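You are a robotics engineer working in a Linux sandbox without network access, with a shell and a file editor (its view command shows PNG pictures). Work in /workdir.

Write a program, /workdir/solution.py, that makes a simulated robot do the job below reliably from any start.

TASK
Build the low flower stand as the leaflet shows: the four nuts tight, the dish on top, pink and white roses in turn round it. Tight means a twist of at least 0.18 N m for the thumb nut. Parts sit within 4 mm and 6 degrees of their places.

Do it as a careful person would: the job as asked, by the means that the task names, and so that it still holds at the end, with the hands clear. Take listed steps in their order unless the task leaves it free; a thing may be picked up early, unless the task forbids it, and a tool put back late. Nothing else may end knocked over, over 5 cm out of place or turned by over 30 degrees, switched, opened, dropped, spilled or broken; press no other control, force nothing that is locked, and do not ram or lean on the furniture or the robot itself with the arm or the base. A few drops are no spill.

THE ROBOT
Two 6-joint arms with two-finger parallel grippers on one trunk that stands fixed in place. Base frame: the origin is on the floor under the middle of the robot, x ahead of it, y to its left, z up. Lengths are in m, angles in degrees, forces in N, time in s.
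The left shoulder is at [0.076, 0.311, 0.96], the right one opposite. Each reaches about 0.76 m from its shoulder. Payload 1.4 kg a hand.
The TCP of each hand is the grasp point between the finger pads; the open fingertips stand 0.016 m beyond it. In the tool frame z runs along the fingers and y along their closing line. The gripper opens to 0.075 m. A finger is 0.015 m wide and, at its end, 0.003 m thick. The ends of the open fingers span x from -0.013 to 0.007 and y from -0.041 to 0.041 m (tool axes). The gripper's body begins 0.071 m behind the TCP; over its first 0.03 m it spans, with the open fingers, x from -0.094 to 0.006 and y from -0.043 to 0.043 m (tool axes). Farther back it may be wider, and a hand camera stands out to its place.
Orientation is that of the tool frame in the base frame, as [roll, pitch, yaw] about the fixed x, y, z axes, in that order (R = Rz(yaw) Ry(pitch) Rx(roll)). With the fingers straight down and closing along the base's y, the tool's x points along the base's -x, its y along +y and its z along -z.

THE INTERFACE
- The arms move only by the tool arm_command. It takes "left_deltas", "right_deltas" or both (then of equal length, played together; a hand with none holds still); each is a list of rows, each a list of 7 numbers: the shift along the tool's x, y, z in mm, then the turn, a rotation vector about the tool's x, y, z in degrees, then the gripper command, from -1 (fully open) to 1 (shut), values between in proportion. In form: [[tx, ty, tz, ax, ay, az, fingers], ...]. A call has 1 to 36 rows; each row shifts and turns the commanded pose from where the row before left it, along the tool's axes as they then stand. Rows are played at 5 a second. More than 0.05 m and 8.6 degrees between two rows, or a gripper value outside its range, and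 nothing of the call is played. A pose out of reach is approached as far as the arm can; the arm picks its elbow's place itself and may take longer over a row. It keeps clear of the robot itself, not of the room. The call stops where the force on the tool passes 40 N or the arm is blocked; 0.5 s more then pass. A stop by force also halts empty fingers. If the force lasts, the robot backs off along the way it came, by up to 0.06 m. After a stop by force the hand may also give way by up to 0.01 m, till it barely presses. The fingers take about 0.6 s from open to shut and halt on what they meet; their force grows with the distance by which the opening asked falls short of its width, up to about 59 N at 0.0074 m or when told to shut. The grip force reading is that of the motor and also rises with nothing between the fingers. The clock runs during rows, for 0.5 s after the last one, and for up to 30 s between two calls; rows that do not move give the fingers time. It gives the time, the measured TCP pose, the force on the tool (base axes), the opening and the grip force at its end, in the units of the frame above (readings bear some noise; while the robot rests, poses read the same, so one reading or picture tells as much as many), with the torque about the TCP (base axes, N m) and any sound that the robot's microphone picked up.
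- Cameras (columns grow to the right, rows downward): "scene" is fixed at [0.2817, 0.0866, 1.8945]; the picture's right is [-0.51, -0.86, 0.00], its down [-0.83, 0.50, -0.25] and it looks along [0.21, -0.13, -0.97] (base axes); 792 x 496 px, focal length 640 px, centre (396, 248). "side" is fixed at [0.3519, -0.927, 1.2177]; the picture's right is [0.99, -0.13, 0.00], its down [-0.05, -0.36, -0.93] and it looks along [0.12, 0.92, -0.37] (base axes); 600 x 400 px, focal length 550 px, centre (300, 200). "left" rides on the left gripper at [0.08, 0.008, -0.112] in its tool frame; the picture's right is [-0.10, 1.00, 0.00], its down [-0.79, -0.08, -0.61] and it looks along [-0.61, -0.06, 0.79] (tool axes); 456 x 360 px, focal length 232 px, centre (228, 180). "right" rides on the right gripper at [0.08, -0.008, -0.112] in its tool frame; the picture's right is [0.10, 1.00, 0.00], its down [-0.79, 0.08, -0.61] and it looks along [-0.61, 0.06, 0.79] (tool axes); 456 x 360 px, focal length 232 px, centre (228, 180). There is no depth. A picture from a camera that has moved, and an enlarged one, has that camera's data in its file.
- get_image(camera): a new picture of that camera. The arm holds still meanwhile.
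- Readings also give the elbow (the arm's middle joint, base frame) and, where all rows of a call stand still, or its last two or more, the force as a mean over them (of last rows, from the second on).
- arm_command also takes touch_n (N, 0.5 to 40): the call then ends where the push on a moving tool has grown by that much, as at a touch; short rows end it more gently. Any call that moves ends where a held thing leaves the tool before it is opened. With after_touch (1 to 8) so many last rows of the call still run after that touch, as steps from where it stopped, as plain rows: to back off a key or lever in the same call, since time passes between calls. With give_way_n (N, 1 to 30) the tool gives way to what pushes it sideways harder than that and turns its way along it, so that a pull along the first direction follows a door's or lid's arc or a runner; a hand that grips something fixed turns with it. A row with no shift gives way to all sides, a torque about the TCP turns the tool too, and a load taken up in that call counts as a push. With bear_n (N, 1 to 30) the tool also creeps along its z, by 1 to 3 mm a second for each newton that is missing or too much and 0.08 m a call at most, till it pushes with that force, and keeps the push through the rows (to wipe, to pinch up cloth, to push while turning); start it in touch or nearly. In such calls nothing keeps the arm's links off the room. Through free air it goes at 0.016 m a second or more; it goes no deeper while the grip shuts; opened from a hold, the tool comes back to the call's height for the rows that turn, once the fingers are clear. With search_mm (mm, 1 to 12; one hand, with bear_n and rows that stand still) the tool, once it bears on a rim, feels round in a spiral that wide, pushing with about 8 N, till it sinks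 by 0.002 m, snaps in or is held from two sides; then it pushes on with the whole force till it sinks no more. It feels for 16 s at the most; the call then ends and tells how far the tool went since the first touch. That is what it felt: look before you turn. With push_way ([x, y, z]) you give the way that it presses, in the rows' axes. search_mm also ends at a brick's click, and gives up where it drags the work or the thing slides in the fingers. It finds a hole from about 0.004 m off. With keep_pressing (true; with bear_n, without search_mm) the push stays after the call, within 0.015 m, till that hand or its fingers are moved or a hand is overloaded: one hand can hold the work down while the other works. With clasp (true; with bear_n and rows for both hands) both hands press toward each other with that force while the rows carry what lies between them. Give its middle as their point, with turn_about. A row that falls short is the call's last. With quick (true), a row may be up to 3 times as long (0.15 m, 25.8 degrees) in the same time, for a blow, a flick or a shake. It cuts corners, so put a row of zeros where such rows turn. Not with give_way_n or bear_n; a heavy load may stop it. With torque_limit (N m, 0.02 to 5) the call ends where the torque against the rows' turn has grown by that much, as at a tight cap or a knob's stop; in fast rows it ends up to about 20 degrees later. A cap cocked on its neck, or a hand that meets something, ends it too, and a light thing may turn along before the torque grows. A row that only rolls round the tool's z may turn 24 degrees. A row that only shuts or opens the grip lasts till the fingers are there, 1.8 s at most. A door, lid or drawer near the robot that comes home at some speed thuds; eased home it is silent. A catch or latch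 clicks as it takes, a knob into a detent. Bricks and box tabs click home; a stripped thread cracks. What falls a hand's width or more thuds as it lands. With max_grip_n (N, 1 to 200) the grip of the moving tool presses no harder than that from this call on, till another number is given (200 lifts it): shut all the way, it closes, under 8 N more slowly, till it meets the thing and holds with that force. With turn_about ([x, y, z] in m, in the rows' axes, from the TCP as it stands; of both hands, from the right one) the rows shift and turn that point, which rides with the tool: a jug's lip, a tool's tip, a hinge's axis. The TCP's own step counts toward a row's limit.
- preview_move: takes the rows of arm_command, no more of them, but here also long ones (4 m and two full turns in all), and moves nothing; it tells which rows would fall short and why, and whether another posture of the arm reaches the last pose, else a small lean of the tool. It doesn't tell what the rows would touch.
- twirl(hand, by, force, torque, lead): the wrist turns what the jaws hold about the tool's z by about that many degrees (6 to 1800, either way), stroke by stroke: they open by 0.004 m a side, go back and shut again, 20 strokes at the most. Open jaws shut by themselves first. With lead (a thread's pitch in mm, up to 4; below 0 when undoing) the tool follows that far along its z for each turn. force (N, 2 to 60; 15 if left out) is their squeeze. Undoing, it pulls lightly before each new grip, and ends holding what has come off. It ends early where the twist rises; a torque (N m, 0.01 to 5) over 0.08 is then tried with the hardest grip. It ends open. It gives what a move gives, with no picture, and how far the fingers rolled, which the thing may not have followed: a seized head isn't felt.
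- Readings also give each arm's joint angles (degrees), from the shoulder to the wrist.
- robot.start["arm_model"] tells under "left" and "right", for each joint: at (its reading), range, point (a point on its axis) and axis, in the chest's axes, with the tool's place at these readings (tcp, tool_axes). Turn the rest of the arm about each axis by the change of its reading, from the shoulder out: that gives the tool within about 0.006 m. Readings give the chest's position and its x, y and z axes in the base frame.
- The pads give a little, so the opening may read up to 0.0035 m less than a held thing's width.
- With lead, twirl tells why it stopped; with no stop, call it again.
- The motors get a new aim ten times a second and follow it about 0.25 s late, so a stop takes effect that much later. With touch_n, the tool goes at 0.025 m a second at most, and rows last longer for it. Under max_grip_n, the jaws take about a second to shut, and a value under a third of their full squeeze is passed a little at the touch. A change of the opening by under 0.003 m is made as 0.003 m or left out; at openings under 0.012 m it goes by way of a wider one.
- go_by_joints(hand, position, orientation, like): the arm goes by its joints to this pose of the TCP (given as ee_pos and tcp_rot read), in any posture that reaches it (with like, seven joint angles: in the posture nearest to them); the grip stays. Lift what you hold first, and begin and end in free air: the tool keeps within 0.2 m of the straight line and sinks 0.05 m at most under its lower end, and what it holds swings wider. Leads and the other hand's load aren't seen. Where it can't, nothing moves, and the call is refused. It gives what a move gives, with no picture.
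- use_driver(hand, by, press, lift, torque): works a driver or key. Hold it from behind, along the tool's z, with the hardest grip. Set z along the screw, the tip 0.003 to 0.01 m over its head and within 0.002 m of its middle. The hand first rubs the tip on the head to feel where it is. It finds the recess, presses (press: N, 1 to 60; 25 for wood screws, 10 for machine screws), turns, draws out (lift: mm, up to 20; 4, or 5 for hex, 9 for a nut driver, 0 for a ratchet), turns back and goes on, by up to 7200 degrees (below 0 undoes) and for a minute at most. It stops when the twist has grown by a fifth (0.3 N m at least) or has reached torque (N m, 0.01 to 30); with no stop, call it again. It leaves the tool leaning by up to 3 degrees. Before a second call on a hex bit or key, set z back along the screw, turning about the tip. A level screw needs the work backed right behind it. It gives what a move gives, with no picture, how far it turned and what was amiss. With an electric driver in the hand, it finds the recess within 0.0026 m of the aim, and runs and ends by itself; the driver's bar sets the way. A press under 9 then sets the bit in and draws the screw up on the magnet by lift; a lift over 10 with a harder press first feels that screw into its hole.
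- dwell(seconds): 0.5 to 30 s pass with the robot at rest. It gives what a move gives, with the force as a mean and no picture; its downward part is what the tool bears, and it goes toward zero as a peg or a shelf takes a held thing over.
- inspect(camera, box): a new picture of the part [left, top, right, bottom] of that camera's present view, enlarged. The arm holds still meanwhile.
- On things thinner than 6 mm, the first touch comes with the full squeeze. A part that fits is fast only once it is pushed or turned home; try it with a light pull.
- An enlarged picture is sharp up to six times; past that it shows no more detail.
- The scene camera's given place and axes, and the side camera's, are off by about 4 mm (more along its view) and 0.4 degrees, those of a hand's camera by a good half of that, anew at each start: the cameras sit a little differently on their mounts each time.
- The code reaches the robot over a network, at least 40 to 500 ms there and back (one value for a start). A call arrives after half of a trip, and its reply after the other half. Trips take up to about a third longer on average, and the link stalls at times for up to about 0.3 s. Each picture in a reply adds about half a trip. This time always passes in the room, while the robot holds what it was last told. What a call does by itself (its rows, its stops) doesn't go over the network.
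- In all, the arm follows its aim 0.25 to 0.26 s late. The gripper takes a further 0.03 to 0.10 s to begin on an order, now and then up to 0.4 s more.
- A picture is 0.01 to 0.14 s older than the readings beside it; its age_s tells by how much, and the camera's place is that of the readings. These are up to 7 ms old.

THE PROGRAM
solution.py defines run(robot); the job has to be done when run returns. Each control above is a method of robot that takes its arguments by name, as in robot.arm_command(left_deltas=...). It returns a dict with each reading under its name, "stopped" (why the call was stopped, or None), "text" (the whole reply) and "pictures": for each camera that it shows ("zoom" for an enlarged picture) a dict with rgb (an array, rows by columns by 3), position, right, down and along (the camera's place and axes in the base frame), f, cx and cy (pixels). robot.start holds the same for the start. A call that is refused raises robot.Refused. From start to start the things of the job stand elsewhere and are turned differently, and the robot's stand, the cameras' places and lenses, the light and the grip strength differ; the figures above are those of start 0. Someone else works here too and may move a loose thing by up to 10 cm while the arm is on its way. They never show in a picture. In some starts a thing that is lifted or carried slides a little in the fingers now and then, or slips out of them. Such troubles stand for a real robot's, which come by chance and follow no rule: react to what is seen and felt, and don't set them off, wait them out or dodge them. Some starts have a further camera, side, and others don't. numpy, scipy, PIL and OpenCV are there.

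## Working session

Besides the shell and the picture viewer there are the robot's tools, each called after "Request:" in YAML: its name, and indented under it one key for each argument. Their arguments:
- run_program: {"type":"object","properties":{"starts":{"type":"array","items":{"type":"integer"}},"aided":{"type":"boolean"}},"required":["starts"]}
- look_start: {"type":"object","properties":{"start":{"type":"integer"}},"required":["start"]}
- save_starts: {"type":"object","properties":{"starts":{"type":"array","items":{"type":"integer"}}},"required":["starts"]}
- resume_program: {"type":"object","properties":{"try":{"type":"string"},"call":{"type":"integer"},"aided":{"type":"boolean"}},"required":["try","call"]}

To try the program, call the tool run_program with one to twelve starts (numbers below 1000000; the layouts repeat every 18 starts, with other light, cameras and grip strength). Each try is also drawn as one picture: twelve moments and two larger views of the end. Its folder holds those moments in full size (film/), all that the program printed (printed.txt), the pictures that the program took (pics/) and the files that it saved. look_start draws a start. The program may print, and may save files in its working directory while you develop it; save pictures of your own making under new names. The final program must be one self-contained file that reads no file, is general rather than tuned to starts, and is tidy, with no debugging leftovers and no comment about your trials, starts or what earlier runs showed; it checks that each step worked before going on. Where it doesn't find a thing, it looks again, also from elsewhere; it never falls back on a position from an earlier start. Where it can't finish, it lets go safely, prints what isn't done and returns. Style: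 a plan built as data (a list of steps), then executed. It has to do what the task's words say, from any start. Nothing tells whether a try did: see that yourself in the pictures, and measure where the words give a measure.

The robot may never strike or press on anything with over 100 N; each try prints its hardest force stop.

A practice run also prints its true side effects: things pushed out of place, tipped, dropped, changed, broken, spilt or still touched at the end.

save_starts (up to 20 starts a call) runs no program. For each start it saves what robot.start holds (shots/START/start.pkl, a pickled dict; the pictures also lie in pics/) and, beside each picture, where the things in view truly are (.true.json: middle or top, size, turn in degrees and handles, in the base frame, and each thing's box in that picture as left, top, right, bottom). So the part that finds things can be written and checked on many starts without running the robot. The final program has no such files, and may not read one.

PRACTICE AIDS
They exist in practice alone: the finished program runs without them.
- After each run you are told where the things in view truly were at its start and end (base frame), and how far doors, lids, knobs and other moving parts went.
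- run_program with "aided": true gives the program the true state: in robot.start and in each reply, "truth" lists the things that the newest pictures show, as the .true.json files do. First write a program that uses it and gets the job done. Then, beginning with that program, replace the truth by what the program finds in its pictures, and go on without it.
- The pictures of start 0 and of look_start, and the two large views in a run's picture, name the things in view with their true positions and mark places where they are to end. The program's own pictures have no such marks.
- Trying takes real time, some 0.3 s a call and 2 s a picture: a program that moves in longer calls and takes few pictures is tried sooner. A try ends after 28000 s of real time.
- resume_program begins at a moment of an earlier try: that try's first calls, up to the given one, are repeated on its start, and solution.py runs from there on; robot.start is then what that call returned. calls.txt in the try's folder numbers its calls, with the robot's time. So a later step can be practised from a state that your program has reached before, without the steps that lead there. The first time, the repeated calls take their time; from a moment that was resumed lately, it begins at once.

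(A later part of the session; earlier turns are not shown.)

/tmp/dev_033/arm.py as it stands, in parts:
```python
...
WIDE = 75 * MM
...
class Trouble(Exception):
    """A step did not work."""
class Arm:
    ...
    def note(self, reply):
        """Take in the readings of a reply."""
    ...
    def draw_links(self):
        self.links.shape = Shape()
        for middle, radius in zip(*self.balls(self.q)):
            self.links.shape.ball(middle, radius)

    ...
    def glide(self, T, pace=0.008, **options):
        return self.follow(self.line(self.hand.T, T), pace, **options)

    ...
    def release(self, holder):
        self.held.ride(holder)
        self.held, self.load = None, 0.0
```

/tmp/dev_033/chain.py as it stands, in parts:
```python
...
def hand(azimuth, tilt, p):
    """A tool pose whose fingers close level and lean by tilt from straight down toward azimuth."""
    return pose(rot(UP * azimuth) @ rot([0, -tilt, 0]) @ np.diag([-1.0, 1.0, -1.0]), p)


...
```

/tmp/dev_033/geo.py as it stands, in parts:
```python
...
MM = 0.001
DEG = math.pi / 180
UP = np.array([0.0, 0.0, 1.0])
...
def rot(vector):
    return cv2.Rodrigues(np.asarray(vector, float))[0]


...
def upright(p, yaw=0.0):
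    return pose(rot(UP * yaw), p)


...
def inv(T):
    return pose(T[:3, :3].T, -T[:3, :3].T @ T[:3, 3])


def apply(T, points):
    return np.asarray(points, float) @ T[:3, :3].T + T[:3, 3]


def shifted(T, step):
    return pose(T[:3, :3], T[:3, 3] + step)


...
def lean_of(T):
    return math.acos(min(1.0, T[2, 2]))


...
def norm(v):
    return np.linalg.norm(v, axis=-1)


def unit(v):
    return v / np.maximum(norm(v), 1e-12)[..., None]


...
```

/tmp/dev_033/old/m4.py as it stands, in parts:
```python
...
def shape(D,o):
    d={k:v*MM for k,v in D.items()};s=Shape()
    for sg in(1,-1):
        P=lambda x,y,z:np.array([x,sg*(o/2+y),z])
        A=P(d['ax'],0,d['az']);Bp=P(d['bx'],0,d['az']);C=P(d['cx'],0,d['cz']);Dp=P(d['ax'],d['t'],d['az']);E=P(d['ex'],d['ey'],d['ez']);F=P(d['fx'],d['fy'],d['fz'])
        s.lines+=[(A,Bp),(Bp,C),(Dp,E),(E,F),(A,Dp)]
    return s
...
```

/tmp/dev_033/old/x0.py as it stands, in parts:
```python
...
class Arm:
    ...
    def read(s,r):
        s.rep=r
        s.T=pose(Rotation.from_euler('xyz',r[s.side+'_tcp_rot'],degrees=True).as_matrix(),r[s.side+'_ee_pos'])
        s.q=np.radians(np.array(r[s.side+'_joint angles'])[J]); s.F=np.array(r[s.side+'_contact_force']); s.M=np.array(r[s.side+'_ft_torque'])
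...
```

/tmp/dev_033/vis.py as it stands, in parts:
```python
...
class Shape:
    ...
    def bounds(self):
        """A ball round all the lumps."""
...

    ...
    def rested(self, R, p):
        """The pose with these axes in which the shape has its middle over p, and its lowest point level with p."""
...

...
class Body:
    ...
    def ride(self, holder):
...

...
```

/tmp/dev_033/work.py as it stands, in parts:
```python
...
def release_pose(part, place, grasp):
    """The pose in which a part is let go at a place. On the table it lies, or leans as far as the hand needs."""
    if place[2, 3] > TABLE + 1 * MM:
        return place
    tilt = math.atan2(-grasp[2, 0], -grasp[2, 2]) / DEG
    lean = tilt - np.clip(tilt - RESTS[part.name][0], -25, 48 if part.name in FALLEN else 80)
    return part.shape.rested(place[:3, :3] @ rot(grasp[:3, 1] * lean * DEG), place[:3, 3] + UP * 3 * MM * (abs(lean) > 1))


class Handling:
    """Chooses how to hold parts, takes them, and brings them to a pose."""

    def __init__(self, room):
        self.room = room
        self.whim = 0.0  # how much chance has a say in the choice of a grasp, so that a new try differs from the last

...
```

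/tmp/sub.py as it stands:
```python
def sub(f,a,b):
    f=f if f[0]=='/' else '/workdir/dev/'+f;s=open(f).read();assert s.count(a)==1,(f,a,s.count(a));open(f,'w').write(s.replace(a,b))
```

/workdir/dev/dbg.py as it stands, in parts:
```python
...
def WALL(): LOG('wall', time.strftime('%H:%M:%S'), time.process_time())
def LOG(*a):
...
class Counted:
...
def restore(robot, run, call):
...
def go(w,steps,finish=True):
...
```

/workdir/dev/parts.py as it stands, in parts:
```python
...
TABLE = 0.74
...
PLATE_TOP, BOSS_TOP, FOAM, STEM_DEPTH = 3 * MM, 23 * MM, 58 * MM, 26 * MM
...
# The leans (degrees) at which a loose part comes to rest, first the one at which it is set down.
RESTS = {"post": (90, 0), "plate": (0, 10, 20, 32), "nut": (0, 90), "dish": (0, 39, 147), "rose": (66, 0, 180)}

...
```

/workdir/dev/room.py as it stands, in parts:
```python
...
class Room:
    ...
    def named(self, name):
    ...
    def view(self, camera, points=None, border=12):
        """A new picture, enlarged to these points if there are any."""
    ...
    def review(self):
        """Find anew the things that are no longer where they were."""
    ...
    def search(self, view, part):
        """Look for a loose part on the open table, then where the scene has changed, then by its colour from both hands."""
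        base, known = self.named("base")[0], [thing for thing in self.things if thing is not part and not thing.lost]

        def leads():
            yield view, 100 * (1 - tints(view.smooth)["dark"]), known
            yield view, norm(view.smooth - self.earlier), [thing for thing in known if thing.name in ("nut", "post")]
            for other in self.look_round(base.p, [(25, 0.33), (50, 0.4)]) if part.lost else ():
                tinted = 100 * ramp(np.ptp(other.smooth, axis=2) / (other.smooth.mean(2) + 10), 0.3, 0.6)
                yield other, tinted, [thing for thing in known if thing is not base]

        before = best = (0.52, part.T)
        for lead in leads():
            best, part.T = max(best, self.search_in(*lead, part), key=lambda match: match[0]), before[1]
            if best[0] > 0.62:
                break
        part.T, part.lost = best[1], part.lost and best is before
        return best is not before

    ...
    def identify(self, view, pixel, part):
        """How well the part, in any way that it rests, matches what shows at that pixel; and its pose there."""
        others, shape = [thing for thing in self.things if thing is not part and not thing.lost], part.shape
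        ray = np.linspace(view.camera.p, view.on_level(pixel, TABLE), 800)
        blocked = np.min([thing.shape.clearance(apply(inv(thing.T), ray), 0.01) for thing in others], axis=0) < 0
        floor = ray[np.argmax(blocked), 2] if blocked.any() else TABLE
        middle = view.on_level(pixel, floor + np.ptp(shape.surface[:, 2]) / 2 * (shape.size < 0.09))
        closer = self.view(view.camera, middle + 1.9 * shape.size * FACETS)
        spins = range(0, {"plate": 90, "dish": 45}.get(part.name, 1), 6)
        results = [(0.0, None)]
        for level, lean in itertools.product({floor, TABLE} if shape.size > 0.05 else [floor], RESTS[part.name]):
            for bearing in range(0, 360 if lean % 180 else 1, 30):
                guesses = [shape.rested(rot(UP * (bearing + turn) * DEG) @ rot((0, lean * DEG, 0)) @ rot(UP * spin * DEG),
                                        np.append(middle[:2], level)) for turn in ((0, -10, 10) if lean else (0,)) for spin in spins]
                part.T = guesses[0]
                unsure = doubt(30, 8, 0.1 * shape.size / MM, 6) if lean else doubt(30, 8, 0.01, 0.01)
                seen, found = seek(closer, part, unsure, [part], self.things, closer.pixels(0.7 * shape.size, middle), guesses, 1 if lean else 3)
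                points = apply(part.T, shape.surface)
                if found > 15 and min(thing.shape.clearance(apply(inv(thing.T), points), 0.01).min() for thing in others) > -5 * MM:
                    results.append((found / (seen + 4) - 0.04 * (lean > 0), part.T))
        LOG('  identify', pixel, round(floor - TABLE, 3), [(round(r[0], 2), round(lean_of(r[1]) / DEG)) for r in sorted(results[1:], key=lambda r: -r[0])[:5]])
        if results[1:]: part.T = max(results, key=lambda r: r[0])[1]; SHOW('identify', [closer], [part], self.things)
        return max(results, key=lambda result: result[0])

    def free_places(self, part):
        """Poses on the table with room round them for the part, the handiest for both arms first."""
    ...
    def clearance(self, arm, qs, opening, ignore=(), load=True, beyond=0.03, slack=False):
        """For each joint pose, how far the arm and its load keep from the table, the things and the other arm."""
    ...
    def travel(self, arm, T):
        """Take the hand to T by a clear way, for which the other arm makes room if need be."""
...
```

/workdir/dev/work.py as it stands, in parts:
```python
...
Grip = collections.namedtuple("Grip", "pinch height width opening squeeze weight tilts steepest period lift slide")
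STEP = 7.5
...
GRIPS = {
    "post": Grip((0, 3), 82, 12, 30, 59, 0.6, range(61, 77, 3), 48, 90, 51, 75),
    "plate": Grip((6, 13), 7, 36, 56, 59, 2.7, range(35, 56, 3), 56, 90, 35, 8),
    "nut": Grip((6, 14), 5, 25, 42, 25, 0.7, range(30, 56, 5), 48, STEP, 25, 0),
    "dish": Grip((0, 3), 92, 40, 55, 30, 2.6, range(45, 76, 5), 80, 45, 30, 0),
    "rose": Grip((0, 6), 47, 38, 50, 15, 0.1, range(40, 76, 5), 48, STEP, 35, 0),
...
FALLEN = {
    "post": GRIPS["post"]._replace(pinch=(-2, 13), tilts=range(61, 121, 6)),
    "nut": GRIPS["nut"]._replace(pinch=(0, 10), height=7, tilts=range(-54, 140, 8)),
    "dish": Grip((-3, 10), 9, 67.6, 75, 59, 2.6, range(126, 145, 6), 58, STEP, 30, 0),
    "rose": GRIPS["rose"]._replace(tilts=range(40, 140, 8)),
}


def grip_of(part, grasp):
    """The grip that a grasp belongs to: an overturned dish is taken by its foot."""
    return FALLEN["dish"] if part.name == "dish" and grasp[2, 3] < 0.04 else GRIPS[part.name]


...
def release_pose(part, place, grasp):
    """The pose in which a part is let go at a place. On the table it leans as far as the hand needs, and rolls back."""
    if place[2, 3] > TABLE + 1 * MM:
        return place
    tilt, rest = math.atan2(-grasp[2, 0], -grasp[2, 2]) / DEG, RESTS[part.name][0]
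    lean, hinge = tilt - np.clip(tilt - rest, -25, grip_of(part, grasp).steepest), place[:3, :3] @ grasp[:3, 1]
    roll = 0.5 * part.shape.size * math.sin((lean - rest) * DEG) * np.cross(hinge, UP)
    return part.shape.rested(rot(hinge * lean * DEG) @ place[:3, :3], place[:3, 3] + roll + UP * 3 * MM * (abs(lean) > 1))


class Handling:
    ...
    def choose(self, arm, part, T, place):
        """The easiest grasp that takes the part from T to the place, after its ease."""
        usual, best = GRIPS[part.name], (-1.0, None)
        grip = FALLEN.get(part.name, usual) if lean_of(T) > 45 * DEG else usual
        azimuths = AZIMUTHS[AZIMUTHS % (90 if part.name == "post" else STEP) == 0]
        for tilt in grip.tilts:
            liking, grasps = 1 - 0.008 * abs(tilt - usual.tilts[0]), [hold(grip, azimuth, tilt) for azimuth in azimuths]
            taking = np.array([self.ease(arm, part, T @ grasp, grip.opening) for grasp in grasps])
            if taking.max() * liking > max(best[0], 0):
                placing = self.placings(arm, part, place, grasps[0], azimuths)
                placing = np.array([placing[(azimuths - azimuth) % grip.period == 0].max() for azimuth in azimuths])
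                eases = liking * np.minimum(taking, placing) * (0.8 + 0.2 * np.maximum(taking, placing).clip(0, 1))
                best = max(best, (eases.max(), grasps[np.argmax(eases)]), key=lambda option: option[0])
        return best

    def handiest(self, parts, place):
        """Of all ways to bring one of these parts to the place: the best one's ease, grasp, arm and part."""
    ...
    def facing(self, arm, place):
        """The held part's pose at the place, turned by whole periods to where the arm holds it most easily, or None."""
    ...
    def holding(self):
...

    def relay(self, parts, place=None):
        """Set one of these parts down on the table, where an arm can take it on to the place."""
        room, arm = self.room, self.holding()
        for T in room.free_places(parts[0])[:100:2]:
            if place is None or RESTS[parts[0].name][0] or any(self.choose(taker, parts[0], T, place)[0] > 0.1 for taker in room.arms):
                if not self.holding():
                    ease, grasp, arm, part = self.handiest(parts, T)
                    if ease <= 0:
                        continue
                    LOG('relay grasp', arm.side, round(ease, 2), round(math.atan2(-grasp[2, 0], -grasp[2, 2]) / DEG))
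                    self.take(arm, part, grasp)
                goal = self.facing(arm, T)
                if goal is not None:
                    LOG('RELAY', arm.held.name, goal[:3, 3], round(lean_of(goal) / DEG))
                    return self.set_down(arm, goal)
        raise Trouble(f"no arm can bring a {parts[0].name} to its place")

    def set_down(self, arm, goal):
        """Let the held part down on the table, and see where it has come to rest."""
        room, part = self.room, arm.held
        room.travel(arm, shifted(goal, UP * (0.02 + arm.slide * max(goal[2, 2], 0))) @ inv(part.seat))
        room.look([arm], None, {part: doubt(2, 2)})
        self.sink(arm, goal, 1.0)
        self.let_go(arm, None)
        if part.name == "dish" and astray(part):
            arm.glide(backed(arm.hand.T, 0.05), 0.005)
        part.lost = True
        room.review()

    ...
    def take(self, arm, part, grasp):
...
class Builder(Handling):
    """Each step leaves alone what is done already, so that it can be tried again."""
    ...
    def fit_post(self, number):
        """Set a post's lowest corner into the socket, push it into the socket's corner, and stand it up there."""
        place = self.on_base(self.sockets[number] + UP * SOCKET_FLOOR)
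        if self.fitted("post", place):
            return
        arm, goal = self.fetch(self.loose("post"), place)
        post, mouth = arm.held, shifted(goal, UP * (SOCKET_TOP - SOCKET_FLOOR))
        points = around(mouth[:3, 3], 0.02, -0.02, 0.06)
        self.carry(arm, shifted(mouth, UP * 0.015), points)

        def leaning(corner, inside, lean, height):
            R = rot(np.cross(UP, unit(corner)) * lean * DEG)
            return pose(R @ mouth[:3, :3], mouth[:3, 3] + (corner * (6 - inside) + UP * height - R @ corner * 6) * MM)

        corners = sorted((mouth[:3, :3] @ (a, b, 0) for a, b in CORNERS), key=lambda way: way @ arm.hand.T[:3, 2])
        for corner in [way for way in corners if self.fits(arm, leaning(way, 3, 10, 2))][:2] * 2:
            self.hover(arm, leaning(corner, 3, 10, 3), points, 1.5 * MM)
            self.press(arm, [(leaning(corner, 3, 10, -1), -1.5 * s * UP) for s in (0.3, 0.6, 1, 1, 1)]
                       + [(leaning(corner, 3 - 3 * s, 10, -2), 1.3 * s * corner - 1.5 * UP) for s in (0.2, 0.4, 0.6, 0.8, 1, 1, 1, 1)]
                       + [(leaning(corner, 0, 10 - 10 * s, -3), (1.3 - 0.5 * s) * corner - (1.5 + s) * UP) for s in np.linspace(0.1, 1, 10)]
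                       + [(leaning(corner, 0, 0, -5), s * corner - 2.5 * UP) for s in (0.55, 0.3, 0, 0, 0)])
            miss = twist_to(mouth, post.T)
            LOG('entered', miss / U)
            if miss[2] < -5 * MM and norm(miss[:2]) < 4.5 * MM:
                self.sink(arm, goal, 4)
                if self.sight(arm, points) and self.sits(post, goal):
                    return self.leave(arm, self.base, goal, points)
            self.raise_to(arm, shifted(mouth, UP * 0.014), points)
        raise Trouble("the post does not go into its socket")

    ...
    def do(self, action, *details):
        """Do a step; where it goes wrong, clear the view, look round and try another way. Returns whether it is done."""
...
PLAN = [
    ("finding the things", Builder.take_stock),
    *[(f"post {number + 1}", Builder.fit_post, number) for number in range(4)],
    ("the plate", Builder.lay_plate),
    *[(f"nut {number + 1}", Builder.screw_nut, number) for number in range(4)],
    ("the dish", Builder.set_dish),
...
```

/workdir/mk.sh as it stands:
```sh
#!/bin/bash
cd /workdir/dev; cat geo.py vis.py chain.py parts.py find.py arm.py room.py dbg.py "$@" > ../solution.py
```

View /workdir/runs/035_start60/film.png

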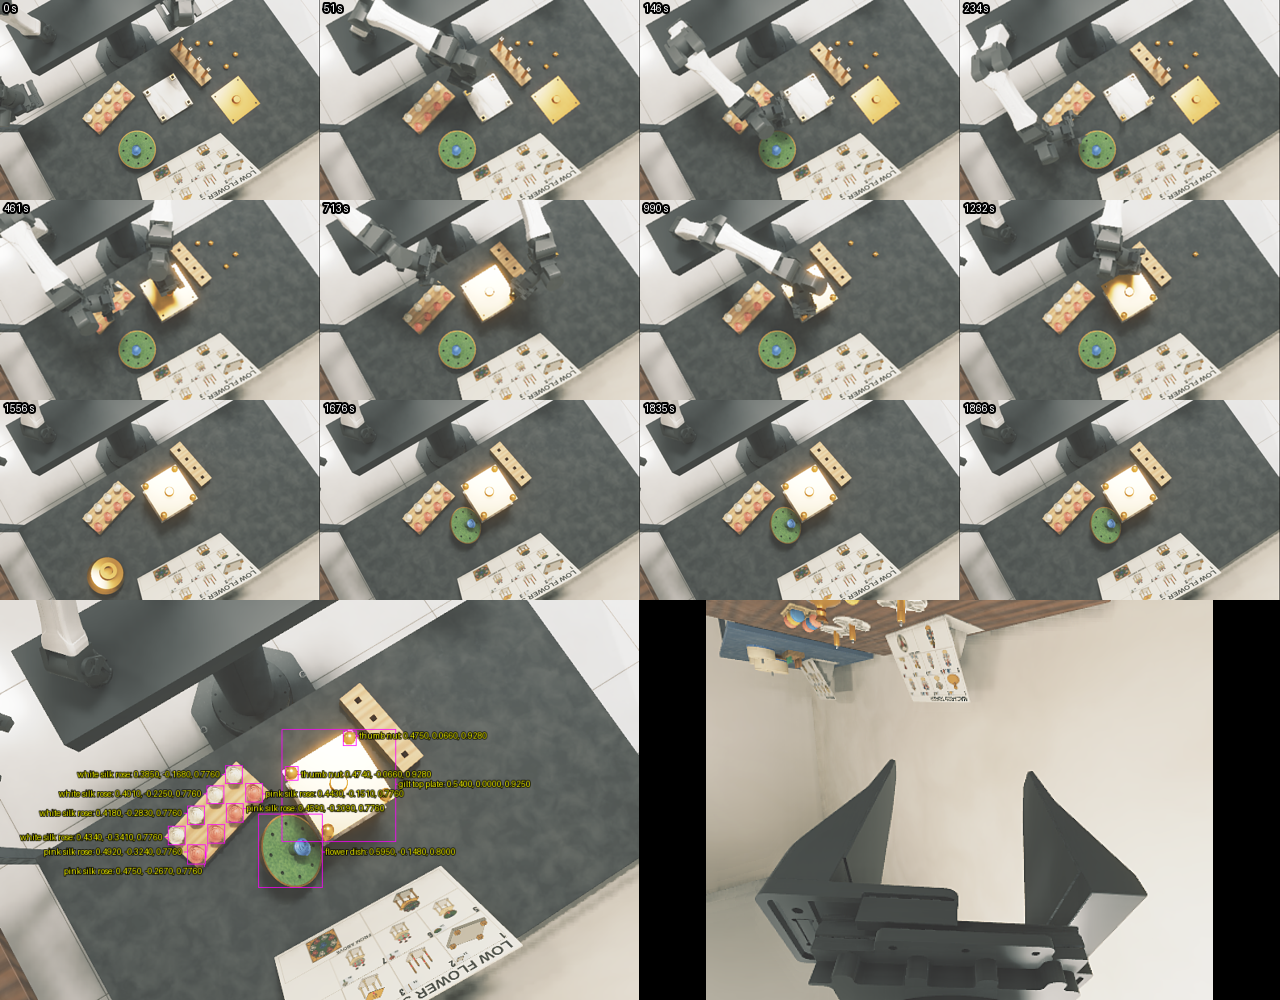

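```bash
cd /workdir; export OMP_NUM_THREADS=1; cat > /tmp/ed5.py <<'EOF'
exec(open('/tmp/sub.py').read())
sub('work.py','''    "dish": Grip((-3, 10), 9, 67.6, 75, 59, 2.6, range(126, 145, 6), 58, STEP, 30, 0),
    "rose": GRIPS["rose"]._replace(tilts=range(40, 140, 8)),
}
''','''    "dish": GRIPS["dish"]._replace(tilts=range(5, 86, 10)),
    "rose": GRIPS["rose"]._replace(tilts=range(40, 140, 8)),
}
BY_THE_FOOT = Grip((-3, 10), 9, 67.6, 75, 59, 2.6, range(126, 145, 6), 58, STEP, 30, 0)
''')
sub('work.py','''    return FALLEN["dish"] if part.name''','''    return BY_THE_FOOT if part.name''')
sub('work.py','''        grip = FALLEN.get(part.name, usual) if lean_of(T) > 45 * DEG else usual
''','''        grip = FALLEN.get(part.name, usual) if lean_of(T) > 20 * DEG else usual
        if part.name == "dish" and lean_of(T) > 90 * DEG:
            grip = BY_THE_FOOT
''')
sub('work.py','''On the table it leans as far as the hand needs, and rolls back."""''','''On the table it lies, or leans as far as the hand needs."""''')
sub('work.py','''    tilt, rest = math.atan2(-grasp[2, 0], -grasp[2, 2]) / DEG, RESTS[part.name][0]
    lean, hinge = tilt - np.clip(tilt - rest, -25, grip_of(part, grasp).steepest), place[:3, :3] @ grasp[:3, 1]
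    roll = 0.5 * part.shape.size * math.sin((lean - rest) * DEG) * np.cross(hinge, UP)
    return part.shape.rested(rot(hinge * lean * DEG) @ place[:3, :3], place[:3, 3] + roll + UP * 3 * MM * (abs(lean) > 1))
''','''    tilt = math.atan2(-grasp[2, 0], -grasp[2, 2]) / DEG
    lean = tilt - np.clip(tilt - RESTS[part.name][0], -25, grip_of(part, grasp).steepest)
    return part.shape.rested(place[:3, :3] @ rot(grasp[:3, 1] * lean * DEG), place[:3, 3] + UP * 3 * MM * (abs(lean) > 1))


def resting_pose(part, T):
    """How a part comes to rest on the table when it is let go at T."""
    lean = min(RESTS[part.name], key=lambda rest: abs(rest * DEG - lean_of(T))) * DEG
    R = rot(unit(np.cross(UP, T[:3, 2])) * (lean - lean_of(T))) @ T[:3, :3]
    return part.shape.rested(R, np.append(apply(T, part.shape.bounds[0])[:2], TABLE))
''')
s=open('/workdir/dev/work.py').read()
a=s.index('    def relay(self');b=s.index('    def set_down(self')
s=s[:a]+'''    def relay(self, parts, place=None):
        """Set one of these parts down on the table, where an arm can take it on to the place."""
        room = self.room

        def handy(T):
            return place is None or RESTS[parts[0].name][0] or any(self.choose(arm, parts[0], T, place)[0] > 0.1 for arm in room.arms)

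        for T in filter(handy, room.free_places(parts[0])[:100:2]):
            if not self.holding():
                ease, grasp, arm, part = self.handiest(parts, T)
                if grasp is None:
                    break
                if ease <= 0:
                    continue
                LOG('relay grasp', arm.side, round(ease, 2), round(math.atan2(-grasp[2, 0], -grasp[2, 2]) / DEG))
                self.take(arm, part, grasp)
            arm = self.holding()
            goal = self.facing(arm, T)
            if goal is not None and (arm.held.name != "dish" or handy(resting_pose(arm.held, goal))):
                LOG('RELAY', arm.held.name, goal[:3, 3], round(lean_of(goal) / DEG))
                return self.set_down(arm, goal)
        raise Trouble(f"no arm can bring a {parts[0].name} to its place")

'''+s[b:]
open('/workdir/dev/work.py','w').write(s)
sub('work.py','norm(miss[:2]) < 4.5 * MM:','norm(miss[:2]) < 8 * MM:')
EOF
python /tmp/ed5.py; ./mk.sh work.py e14.py; cat > /tmp/v4.py <<'EOF'
exec(open('/workdir/dev/off.py').read())
os.makedirs('/tmp/o3',exist_ok=True);os.chdir('/tmp/o3')
w=restore(None,'035_start60',761);room=w.room;w.whim=0
d=room.named('dish')[0]
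plate=room.named('plate')[0];place=plate.T@upright(UP*PLATE_TOP)
tl=lambda g:None if g is None else round(math.atan2(-g[2,0],-g[2,2])/DEG)
t=time.time();e,g,arm,_=w.handiest([d],place);print('side',e,tl(g),arm.side,time.time()-t)
for P in room.free_places(d)[:14:2]:
    t=time.time();e,g,arm,_=w.handiest([d],P);print(P[:2,3],round(e,2),arm.side,tl(g),round(time.time()-t,1))
d.T=pickle.load(open('dT.pkl','rb'));arm=room.arms[1]
e,g,arm,_=w.handiest([d],upright((.59,-.2,TABLE)));d.holder=arm.hand;d.seat=inv(g);arm.held=d
for P in room.free_places(d)[:100:2]:
    if P[1,3]>0: continue
    goal=w.facing(arm,P)
    if goal is None: print(P[:2,3],None);continue
    R=resting_pose(d,goal);arm.held=None
    o=[w.choose(k,d,R,place) for k in room.arms];o2=w.choose(arm,d,R,upright((.62,-.25,TABLE)));arm.held=d
    print(P[:2,3],round(lean_of(goal)/DEG),round(lean_of(R)/DEG),round(math.atan2(R[1,2],R[0,2])/DEG),[(round(e,2),tl(g)) for e,g in o],round(o2[0],2),tl(o2[1]))
EOF
timeout 550 python /tmp/v4.py
```

```text
side 0.5596934508701671 85 right 0.7323782444000244
[0.41 0.37] 0.2 right 85 1.4
[0.41 0.4 ] -0.54 right 85 1.2
[0.41 0.44] -0.54 right 85 1.2
[ 0.59 -0.17] 0.08 right 85 1.5
[ 0.63 -0.21] 0.56 right 85 0.7
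[ 0.59 -0.25] 0.51 right 85 0.7
[0.45 0.4 ] -0.54 right 85 1.2
[ 0.59 -0.17] 68 39 75 [(-1.0, None), (np.float64(0.81), 75)] 0.81 75
[ 0.63 -0.21] 68 39 60 [(-1.0, None), (np.float64(0.91), 65)] 0.9 65
[ 0.59 -0.25] 68 39 60 [(-1.0, None), (np.float64(1.04), 55)] 1.04 55
[ 0.45 -0.5 ] 68 39 15 [(-1.0, None), (np.float64(1.05), 55)] 1.14 45
[ 0.45 -0.46] 68 39 15 [(-1.0, None), (np.float64(1.05), 55)] 1.14 45
[ 0.52 -0.46] 68 39 15 [(-1.0, None), (np.float64(1.04), 55)] 1.04 55
[ 0.66 -0.17] 68 39 60 [(-1.0, None), (np.float64(0.73), 85)] 0.43 85
[ 0.41 -0.57] 68 39 -75 [(-1.0, None), (np.float64(1.05), 55)] 1.14 45
[ 0.55 -0.46] 68 39 7 [(-1.0, None), (np.float64(0.95), 65)] 0.95 65
[ 0.48 -0.53] 68 39 7 [(-1.0, None), (np.float64(1.05), 55)] 1.05 55
[ 0.59 -0.43] 68 39 0 [(-1.0, None), (np.float64(0.86), 75)] 0.85 75
[ 0.55 -0.43] 68 39 15 [(-1.0, None), (np.float64(0.96), 65)] 0.96 65
[ 0.55 -0.5 ] 68 39 0 [(-1.0, None), (np.float64(0.95), 65)] 0.94 65
[ 0.52 -0.53] 68 39 0 [(-1.0, None), (np.float64(0.96), 65)] 0.95 65
[ 0.63 -0.43] 68 39 0 [(-1.0, None), (np.float64(0.79), 75)] 0.75 75
[ 0.45 -0.61] 68 39 -75 [(-1.0, None), (np.float64(1.04), 55)] 1.05 55
[ 0.55 -0.53] 68 39 -38 [(-1.0, None), (np.float64(0.86), 75)] 0.85 75
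[ 0.52 -0.57] 68 39 -52 [(-1.0, None), (np.float64(0.95), 65)] 0.95 65
[ 0.48 -0.61] 68 39 -7 [(-1.0, None), (np.float64(0.95), 65)] 0.95 65
[ 0.66 -0.43] 68 39 0 [(-1.0, None), (np.float64(0.76), 85)] 0.75 85
[ 0.45 -0.64] 68 39 -68 [(-1.0, None), (np.float64(0.96), 65)] 0.96 65
[ 0.52 -0.61] 68 39 -45 [(-1.0, None), (np.float64(0.86), 75)] 0.85 75
[ 0.48 -0.64] 68 39 -23 [(-1.0, None), (np.float64(0.87), 75)] 0.85 75
[ 0.45 -0.68] 68 39 -23 [(-1.0, None), (np.float64(0.94), 65)] 0.94 65
[ 0.55 -0.61] 68 39 -30 [(-1.0, None), (np.float64(0.77), 85)] 0.75 85
```

Request:
resume_program:
  try: "033_start60"
  call: 712

```text
start 60: the program ran to its end; ended at 1812 s after 123 calls; force stops 0; side effects: none; picture: runs/036_start60/film.png
truly, at the start (base frame, m): gilt post middle [0.545, 0.179, 0.84], turned -82.0 degrees; gilt post middle [0.491, 0.172, 0.84], turned -82.0 degrees; gilt post middle [0.438, 0.164, 0.84], turned -82.0 degrees; gilt post middle [0.384, 0.157, 0.84], turned -82.0 degrees; gilt top plate middle [0.709, 0.259, 0.751], turned -86.0 degrees; flower dish middle [0.662, -0.231, 0.792], turned -94.0 degrees; pink silk rose middle [0.443, -0.151, 0.776], turned -74.0 degrees; white silk rose middle [0.385, -0.168, 0.776], turned -74.0 degrees; pink silk rose middle [0.459, -0.209, 0.776], turned -74.0 degrees; white silk rose middle [0.401, -0.225, 0.776], turned -74.0 degrees; pink silk rose middle [0.475, -0.267, 0.776], turned -74.0 degrees; white silk rose middle [0.418, -0.283, 0.776], turned -74.0 degrees; pink silk rose middle [0.492, -0.324, 0.776], turned -74.0 degrees; white silk rose middle [0.434, -0.341, 0.776], turned -74.0 degrees; thumb nut middle [0.426, 0.308, 0.751], turned -68.0 degrees;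 thumb nut middle [0.532, 0.375, 0.751], turned -59.0 degrees
truly, at the end (base frame, m): gilt post middle [0.474, -0.066, 0.836], turned -93.0 degrees; gilt post middle [0.474, 0.066, 0.836], turned -91.0 degrees; gilt post middle [0.605, -0.065, 0.836], turned -90.0 degrees; gilt post middle [0.606, 0.066, 0.836], turned -2.0 degrees; gilt top plate middle [0.54, 0.0, 0.925], turned -90.0 degrees; flower dish middle [0.523, -0.005, 0.977], turned -92.0 degrees; pink silk rose middle [0.443, -0.151, 0.776], turned -74.0 degrees; white silk rose middle [0.385, -0.168, 0.776], turned -74.0 degrees; pink silk rose middle [0.459, -0.209, 0.776], turned -74.0 degrees; white silk rose middle [0.401, -0.225, 0.776], turned -74.0 degrees; pink silk rose middle [0.475, -0.267, 0.776], turned -74.0 degrees; white silk rose middle [0.418, -0.283, 0.776], turned -74.0 degrees; pink silk rose middle [0.492, -0.324, 0.776], turned -74.0 degrees; white silk rose middle [0.434, -0.341, 0.776], turned -74.0 degrees; thumb nut middle [0.475, 0.066, 0.928], turned -37.0 degrees; thumb nut middle [0.474, -0.066, 0.928], turned -78.0 degrees
Trouble: no arm can bring a dish to its place
Trouble: no arm can bring a dish to its place
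Trouble: no arm can bring a dish to its place
Trouble: no arm can bring a dish to its place
Trouble: no arm can bring a dish to its place
Trouble: no arm can bring a dish to its place
Trouble: no arm can bring a dish to its place
Trouble: no arm can bring a dish to its place
FAILED the dish
```

```bash
cd /workdir; grep -v 'lock\|  stand\|peak\|  settle\|  hold' runs/036_start60/log.txt | cut -c1-170 | head -70
```

```text
[0 0] wall 16:24:55 0.60711937
[712 0] CHECKPOINT the dish
[713 1552] route right 0 0 [30. 30.]
[717 1559]   identify (28, 370) 0.0 [(0.13, 38), (0.13, 0), (0.13, 147), (0.1, 148), (0.1, 147)]
[718 1559]   identify (65, 413) 0.0 [(0.11, 0), (0.08, 145), (0.06, 146), (0.05, 42), (0.04, 40)]
[719 1559]   identify (386, 179) 0.0 []
[720 1559]   identify (456, 186) 0.0 []
[720 1559] SEARCH dish scene [0.   0.13 0.11 0.   0.  ] (array([ 0.36, -0.73,  0.77]), 38)
[721 1559]   identify (344, 363) 0.0 [(0.1, 0), (0.04, 39), (0.04, 36), (0.03, 39)]
[722 1559]   identify (409, 251) 0.177 [(0.4, 145), (0.35, 145), (0.35, 0), (0.32, 40), (0.31, 146)]
[723 1559]   identify (398, 196) 0.177 [(0.4, 37), (0.38, 38), (0.33, 148), (0.27, 147)]
[724 1559]   identify (452, 215) 0.177 [(0.38, 145), (0.37, 0), (0.32, 146), (0.31, 39), (0.29, 148)]
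[724 1559] SEARCH dish scene [0.   0.1  0.4  0.4  0.38] (array([ 0.56, -0.01,  1.01]), 145)
[724 1559] route left 0 0.04 [30. 30.]
[725 1589] route left 0 0.04 [30. 30.]
[727 1596] look []
[729 1596]   identify (165, 119) 0.036 [(0.35, 38), (0.31, 0), (0.29, 41), (0.29, 41), (0.29, 46)]
[730 1596]   identify (283, 94) 0.037 [(0.35, 149), (0.3, 0), (0.26, 147), (0.24, 40), (0.23, 42)]
[730 1596] SEARCH dish left [0.   0.35 0.35] (array([0.37, 0.05, 0.83]), 149)
[731 1608] route left 0 0.04 [30. 30.]
[732 1616] route right 0 0 [30. 30.]
[733 1616] route right 0 0 [30. 30.]
[735 1623] look []
[737 1623]   identify (174, 96) 0.038 [(0.3, 0), (0.3, 0), (0.27, 147), (0.26, 147), (0.25, 36)]
[738 1623]   identify (291, 120) 0.037 [(0.27, 0), (0.26, 146), (0.26, 148), (0.26, 145), (0.25, 147)]
[738 1623] SEARCH dish right [0.   0.3  0.27] (array([ 0.35, -0.09,  0.78]), 0)
[739 1635] route right 0 0 [30. 30.]
[740 1642] route left 0 0 [30. 30.]
[741 1642] route left 0 0 [30. 30.]
[743 1649] look []
[745 1649]   identify (267, 64) 0.04 [(0.23, 147), (0.22, 147), (0.22, 146), (0.21, 41), (0.19, 40)]
[746 1649]   identify (176, 98) 0.043 [(0.26, 145), (0.24, 40), (0.23, 146), (0.22, 148), (0.21, 148)]
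[747 1649]   identify (212, 156) 0.046 [(0.58, 145), (0.45, 34), (0.4, 35), (0.35, 39), (0.33, 0)]
[747 1649] SEARCH dish left [0.   0.23 0.26 0.58] (array([ 0.61, -0.05,  0.88]), 145)
[748 1663] route left 0 0 [30. 30.]
[749 1670] route right 0 0 [30. 30.]
[750 1671] route right 0 0 [30. 30.]
[752 1678] look []
[754 1678]   identify (184, 69) 0.042 [(0.21, 140), (0.21, 38), (0.17, 146), (0.15, 38), (0.14, 148)]
[755 1678]   identify (280, 103) 0.043 [(0.32, 40), (0.31, 40), (0.23, 146), (0.22, 146), (0.22, 0)]
[755 1678] SEARCH dish right [0.   0.21 0.32] (array([0.45, 0.04, 0.81]), 40)
[755 1678] fetch dish right -1.0 [ 0.61 -0.05  0.88] None
[755 1678] TROUBLE no arm can bring a dish to its place 
[758 1692] route right 0 0 [30. 30.]
[761 1698]   closer dish 17 110 [-2.4  -0.58  0.    0.    0.   -0.22]
[762 1698]   closer base 369 632 [-0.14  0.55  0.   -0.   -0.    0.14]
[764 1698]   identify (388, 178) 0.0 []
[765 1698]   identify (28, 369) 0.0 [(0.13, 38), (0.13, 0), (0.11, 147), (0.11, 146), (0.11, 40)]
[766 1698]   identify (64, 412) 0.0 [(0.11, 0), (0.06, 39), (0.06, 41), (0.06, 147), (0.05, 36)]
[767 1698]   identify (456, 186) 0.0 []
[767 1698] SEARCH dish scene [0.   0.   0.13 0.11 0.  ] (array([ 0.36, -0.73,  0.77]), 38)
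[767 1698] SEARCH dish scene [0] None
[769 1698] FIND AGAIN base [-0.13  0.54  0.   -0.   -0.01  0.13] 369 632
[769 1698] fetch dish right -1.0 [ 0.61 -0.05  0.88] None
[769 1698] TROUBLE no arm can bring a dish to its place 
[773 1714]   closer dish 15 110 [-2.42 -0.69  0.    0.    0.   -0.17]
[775 1714]   identify (388, 178) 0.0 []
[776 1714]   identify (28, 369) 0.0 [(0.13, 39), (0.13, 0), (0.13, 37), (0.12, 147), (0.11, 38)]
[777 1714]   identify (64, 412) 0.0 [(0.1, 0), (0.06, 41), (0.05, 146), (0.05, 146), (0.05, 40)]
[778 1714]   identify (456, 185) 0.0 []
[778 1714] SEARCH dish scene [0.   0.   0.13 0.1  0.  ] (array([ 0.35, -0.73,  0.76]), 39)
[778 1714] SEARCH dish scene [0] None
[778 1714] fetch dish right -1.0 [ 0.61 -0.05  0.88] None
[778 1714] TROUBLE no arm can bring a dish to its place 
[782 1728]   closer dish 13 110 [-2.42 -0.72  0.    0.    0.   -0.07]
[783 1728]   closer base 369 632 [ 0.01  0.    0.   -0.   -0.    0.01]
[785 1728]   identify (388, 178) 0.0 []
[786 1728]   identify (28, 370) 0.0 [(0.12, 0), (0.12, 37), (0.12, 37), (0.11, 148), (0.11, 147)]
[787 1728]   identify (64, 413) 0.0 [(0.1, 0), (0.08, 145), (0.06, 41), (0.05, 36), (0.05, 41)]
[788 1728]   identify (456, 186) 0.0 []
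```

View /workdir/runs/036_start60/film.png

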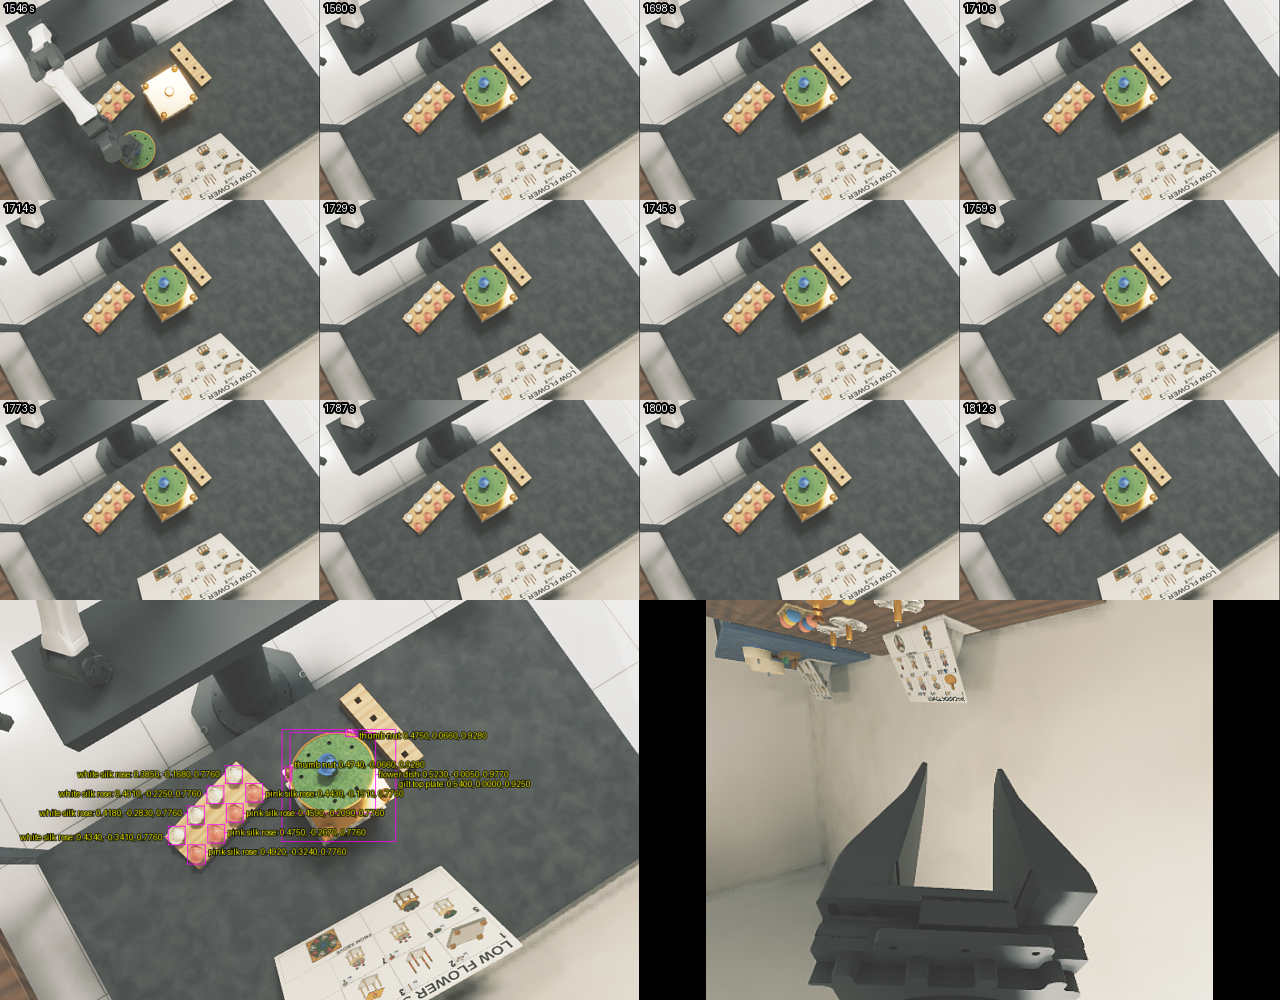

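```bash
cd /workdir; sed -n '705,722p' runs/036_start60/calls.txt | cut -c1-150; ls runs/036_start60/pics | head; ls runs/036_start60/film
```

```text
705 1537.9 s inspect
706 1540.0 s arm_command
707 1540.1 s inspect
708 1541.7 s arm_command
709 1542.9 s arm_command
710 1545.1 s arm_command
711 1545.9 s go_by_joints
712 1551.2 s arm_command
713 1552.0 s go_by_joints
714 1559.3 s arm_command
715 1559.3 s get_image
716 1559.6 s get_image
717 1560.0 s inspect
718 1562.6 s inspect
719 1565.4 s inspect
720 1567.7 s inspect
721 1570.2 s inspect
722 1573.2 s inspect
779_scene.json
779_scene.png
780_scene.json
780_scene.png
781_zoom.json
781_zoom.png
782_zoom.json
782_zoom.png
783_zoom.json
783_zoom.png
00_1546s.png
01_1560s.png
02_1698s.png
03_1710s.png
04_1714s.png
05_1729s.png
06_1745s.png
07_1759s.png
08_1773s.png
09_1787s.png
10_1800s.png
11_1812s.png
```

```bash
cd /workdir; export OMP_NUM_THREADS=1; cat > /tmp/ed6.py <<'EOF'
exec(open('/tmp/sub.py').read())
sub('parts.py','"dish": (0, 39, 147),','"dish": (0, 18, 39, 147),')
sub('room.py','''                points = apply(part.T, shape.surface)
                if found > 15 and min(thing.shape.clearance(apply(inv(thing.T), points), 0.01).min() for thing in others) > -5 * MM:
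''','''                gaps = [thing.shape.clearance(apply(inv(thing.T) @ part.T, shape.surface), 0.01) for thing in others]
                if found > 15 and np.percentile(np.min(gaps, axis=0), 3) > -5 * MM:
''')
sub('room.py','before = best = (0.52, part.T)','before = best = (0.52 if part.shape.size < 0.05 else 0.61, part.T)')
sub('work.py','''    lean = min(RESTS[part.name], key=lambda rest: abs(rest * DEG - lean_of(T))) * DEG
''','''    lean = min(RESTS[part.name], key=lambda rest: abs(rest * DEG - lean_of(T))) * DEG
''')
EOF
python /tmp/ed6.py; ./mk.sh work.py e14.py; cat > /tmp/v5.py <<'EOF'
exec(open('/workdir/dev/off.py').read())
os.makedirs('/tmp/o3',exist_ok=True);os.chdir('/tmp/o3');[os.remove(f) for f in glob.glob('d*.jpg')]
w=restore(None,'033_start60',695);room=w.room;room.earlier=room.earlier.astype(np.float32)
def pic(n):
    j=json.load(open('/workdir/runs/036_start60/pics/%s.json'%n));j['rgb']=cv2.imread('/workdir/runs/036_start60/pics/%s.png'%n)[:,:,::-1]
    return j
P=pic('779_scene')
class R:
    def get_image(s,camera): return dict(pictures={'scene':P})
    def inspect(s,camera,box):
        l,t,r,b=box;k=792/(r-l)
        return dict(pictures={'zoom':dict(P,rgb=cv2.resize(P['rgb'][t:b,l:r],None,fx=k,fy=k,interpolation=cv2.INTER_CUBIC),f=P['f']*k,cx=(P['cx']-l)*k,cy=(P['cy']-t)*k)})
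room.robot=R();d=room.named('dish')[0];d.T=upright((.6,-.1,.96));d.lost=True
t=time.time();room.search(room.view(room.scene),d);print(time.time()-t,apply(d.T,(0,0,.052)),lean_of(d.T)/DEG)
print(open('log.txt').read())
plate=room.named('plate')[0];place=plate.T@upright(UP*PLATE_TOP);print(w.handiest([d],place)[0])
EOF
timeout 500 python /tmp/v5.py
```

```text
27.591524600982666 [ 0.52 -0.    0.98] 19.265284329730054
[695 0]   peak (65, 413) 8.6
[695 0]   identify (65, 413) 0.0 [(0.09, 0), (0.07, 37), (0.07, 19), (0.06, 147), (0.06, 39)]
[695 0]   peak (26, 369) 7.5
[695 0]   identify (26, 369) 0.0 [(0.14, 149), (0.14, 0), (0.13, 18), (0.12, 148), (0.12, 40)]
[695 0]   peak (458, 188) 6.3
[695 0]   identify (458, 188) 0.0 [(0.34, 145), (0.2, 38), (0.19, 39)]
[695 0]   peak (368, 194) 4.3
[695 0]   identify (368, 194) 0.0 [(0.3, 148), (0.08, 37)]
[695 0]   peak (482, 239) 3.1
[695 0]   identify (482, 239) 0.198 [(0.3, 0), (0.26, 0), (0.26, 38), (0.25, 18), (0.24, 19)]
[695 0] SEARCH dish scene [0.   0.09 0.14 0.34 0.3  0.3 ] (array([0.5 , 0.07, 0.83]), 145)
[695 0]   peak (410, 247) 54.0
[695 0]   identify (410, 247) 0.177 [(0.82, 19), (0.82, 19), (0.8, 19), (0.44, 36), (0.42, 21)]
[695 0] SEARCH dish scene [0.   0.82] (array([0.54, 0.  , 0.93]), 19)

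1.0849112001596037
```

```bash
cd /workdir; cat > dev/e15.py <<'EOF'
def run(robot):
    robot=Counted(robot);WALL()
    w=restore(robot,'033_start60',695);room=w.room;CALLS[0]=712
    room.earlier=room.earlier.astype(np.float32)
    for a in room.arms: a.note(robot.start); a.aim,a.in_step=a.q,False; a.fingers=1-2*a.opening/WIDE; a.draw_links()
    dish=room.named('dish')[0];dish.lost=True;dish.T=upright((.56,-.03,.96))
    go(w,PLAN[10:11],False)
    for p in [(.64,-.22,.93),(.62,-.24,.86),(.63,-.2,.98)]:
        if not dish.holder or dish.holder.name!='plate' or time.process_time()>900: break
        room.review();dish.ride(None)
        try:
            e,g,arm,_=w.handiest([dish],upright((.64,-.22,TABLE)));w.take(arm,dish,g)
            T=w.facing(arm,upright((.64,-.22,TABLE)));T=shifted(T,np.array(p)-T[:3,3])
            room.travel(arm,T@inv(dish.seat));LOG('DROP',p)
            arm.release(None);arm.fingers=-1.;arm.glide(shifted(arm.hand.T,np.array([0,-.02,.03])),.03)
        except Trouble as t: LOG('stub trouble',t)
        dish.lost=True
        go(w,PLAN[10:11],False)
    w.do(Builder.clear_away);WALL()
EOF
./mk.sh work.py e15.py
```

```text
(no output)
```

Request:
resume_program:
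  try: "033_start60"
  call: 712

```text
start 60: the program ran to its end; ended at 2062 s after 247 calls; force stops 0; side effects: none; picture: runs/037_start60/film.png
truly, at the start (base frame, m): gilt post middle [0.545, 0.179, 0.84], turned -82.0 degrees; gilt post middle [0.491, 0.172, 0.84], turned -82.0 degrees; gilt post middle [0.438, 0.164, 0.84], turned -82.0 degrees; gilt post middle [0.384, 0.157, 0.84], turned -82.0 degrees; gilt top plate middle [0.709, 0.259, 0.751], turned -86.0 degrees; flower dish middle [0.662, -0.231, 0.792], turned -94.0 degrees; pink silk rose middle [0.443, -0.151, 0.776], turned -74.0 degrees; white silk rose middle [0.385, -0.168, 0.776], turned -74.0 degrees; pink silk rose middle [0.459, -0.209, 0.776], turned -74.0 degrees; white silk rose middle [0.401, -0.225, 0.776], turned -74.0 degrees; pink silk rose middle [0.475, -0.267, 0.776], turned -74.0 degrees; white silk rose middle [0.418, -0.283, 0.776], turned -74.0 degrees; pink silk rose middle [0.492, -0.324, 0.776], turned -74.0 degrees; white silk rose middle [0.434, -0.341, 0.776], turned -74.0 degrees; thumb nut middle [0.426, 0.308, 0.751], turned -68.0 degrees; thumb nut middle [0.532, 0.375, 0.751], turned -59.0 degrees
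truly, at the end (base frame, m): gilt post middle [0.474, -0.066, 0.836], turned -93.0 degrees; gilt post middle [0.474, 0.066, 0.836], turned -91.0 degrees; gilt post middle [0.605, -0.065, 0.836], turned -90.0 degrees; gilt post middle [0.606, 0.066, 0.836], turned -2.0 degrees; gilt top plate middle [0.54, 0.0, 0.925], turned -90.0 degrees; flower dish middle [0.539, 0.0, 0.969], turned -135.0 degrees; pink silk rose middle [0.443, -0.151, 0.776], turned -74.0 degrees; white silk rose middle [0.385, -0.168, 0.776], turned -74.0 degrees; pink silk rose middle [0.459, -0.209, 0.776], turned -74.0 degrees; white silk rose middle [0.401, -0.225, 0.776], turned -74.0 degrees; pink silk rose middle [0.475, -0.267, 0.776], turned -74.0 degrees; white silk rose middle [0.418, -0.283, 0.776], turned -74.0 degrees; pink silk rose middle [0.492, -0.324, 0.776], turned -74.0 degrees; white silk rose middle [0.434, -0.341, 0.776], turned -74.0 degrees; thumb nut middle [0.475, 0.066, 0.928], turned -37.0 degrees; thumb nut middle [0.474, -0.066, 0.928], turned -78.0 degrees
Trouble: the dish is not seen in the fingers
Trouble: the dish is not seen in the fingers
Trouble: the dish is not seen in the fingers
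```

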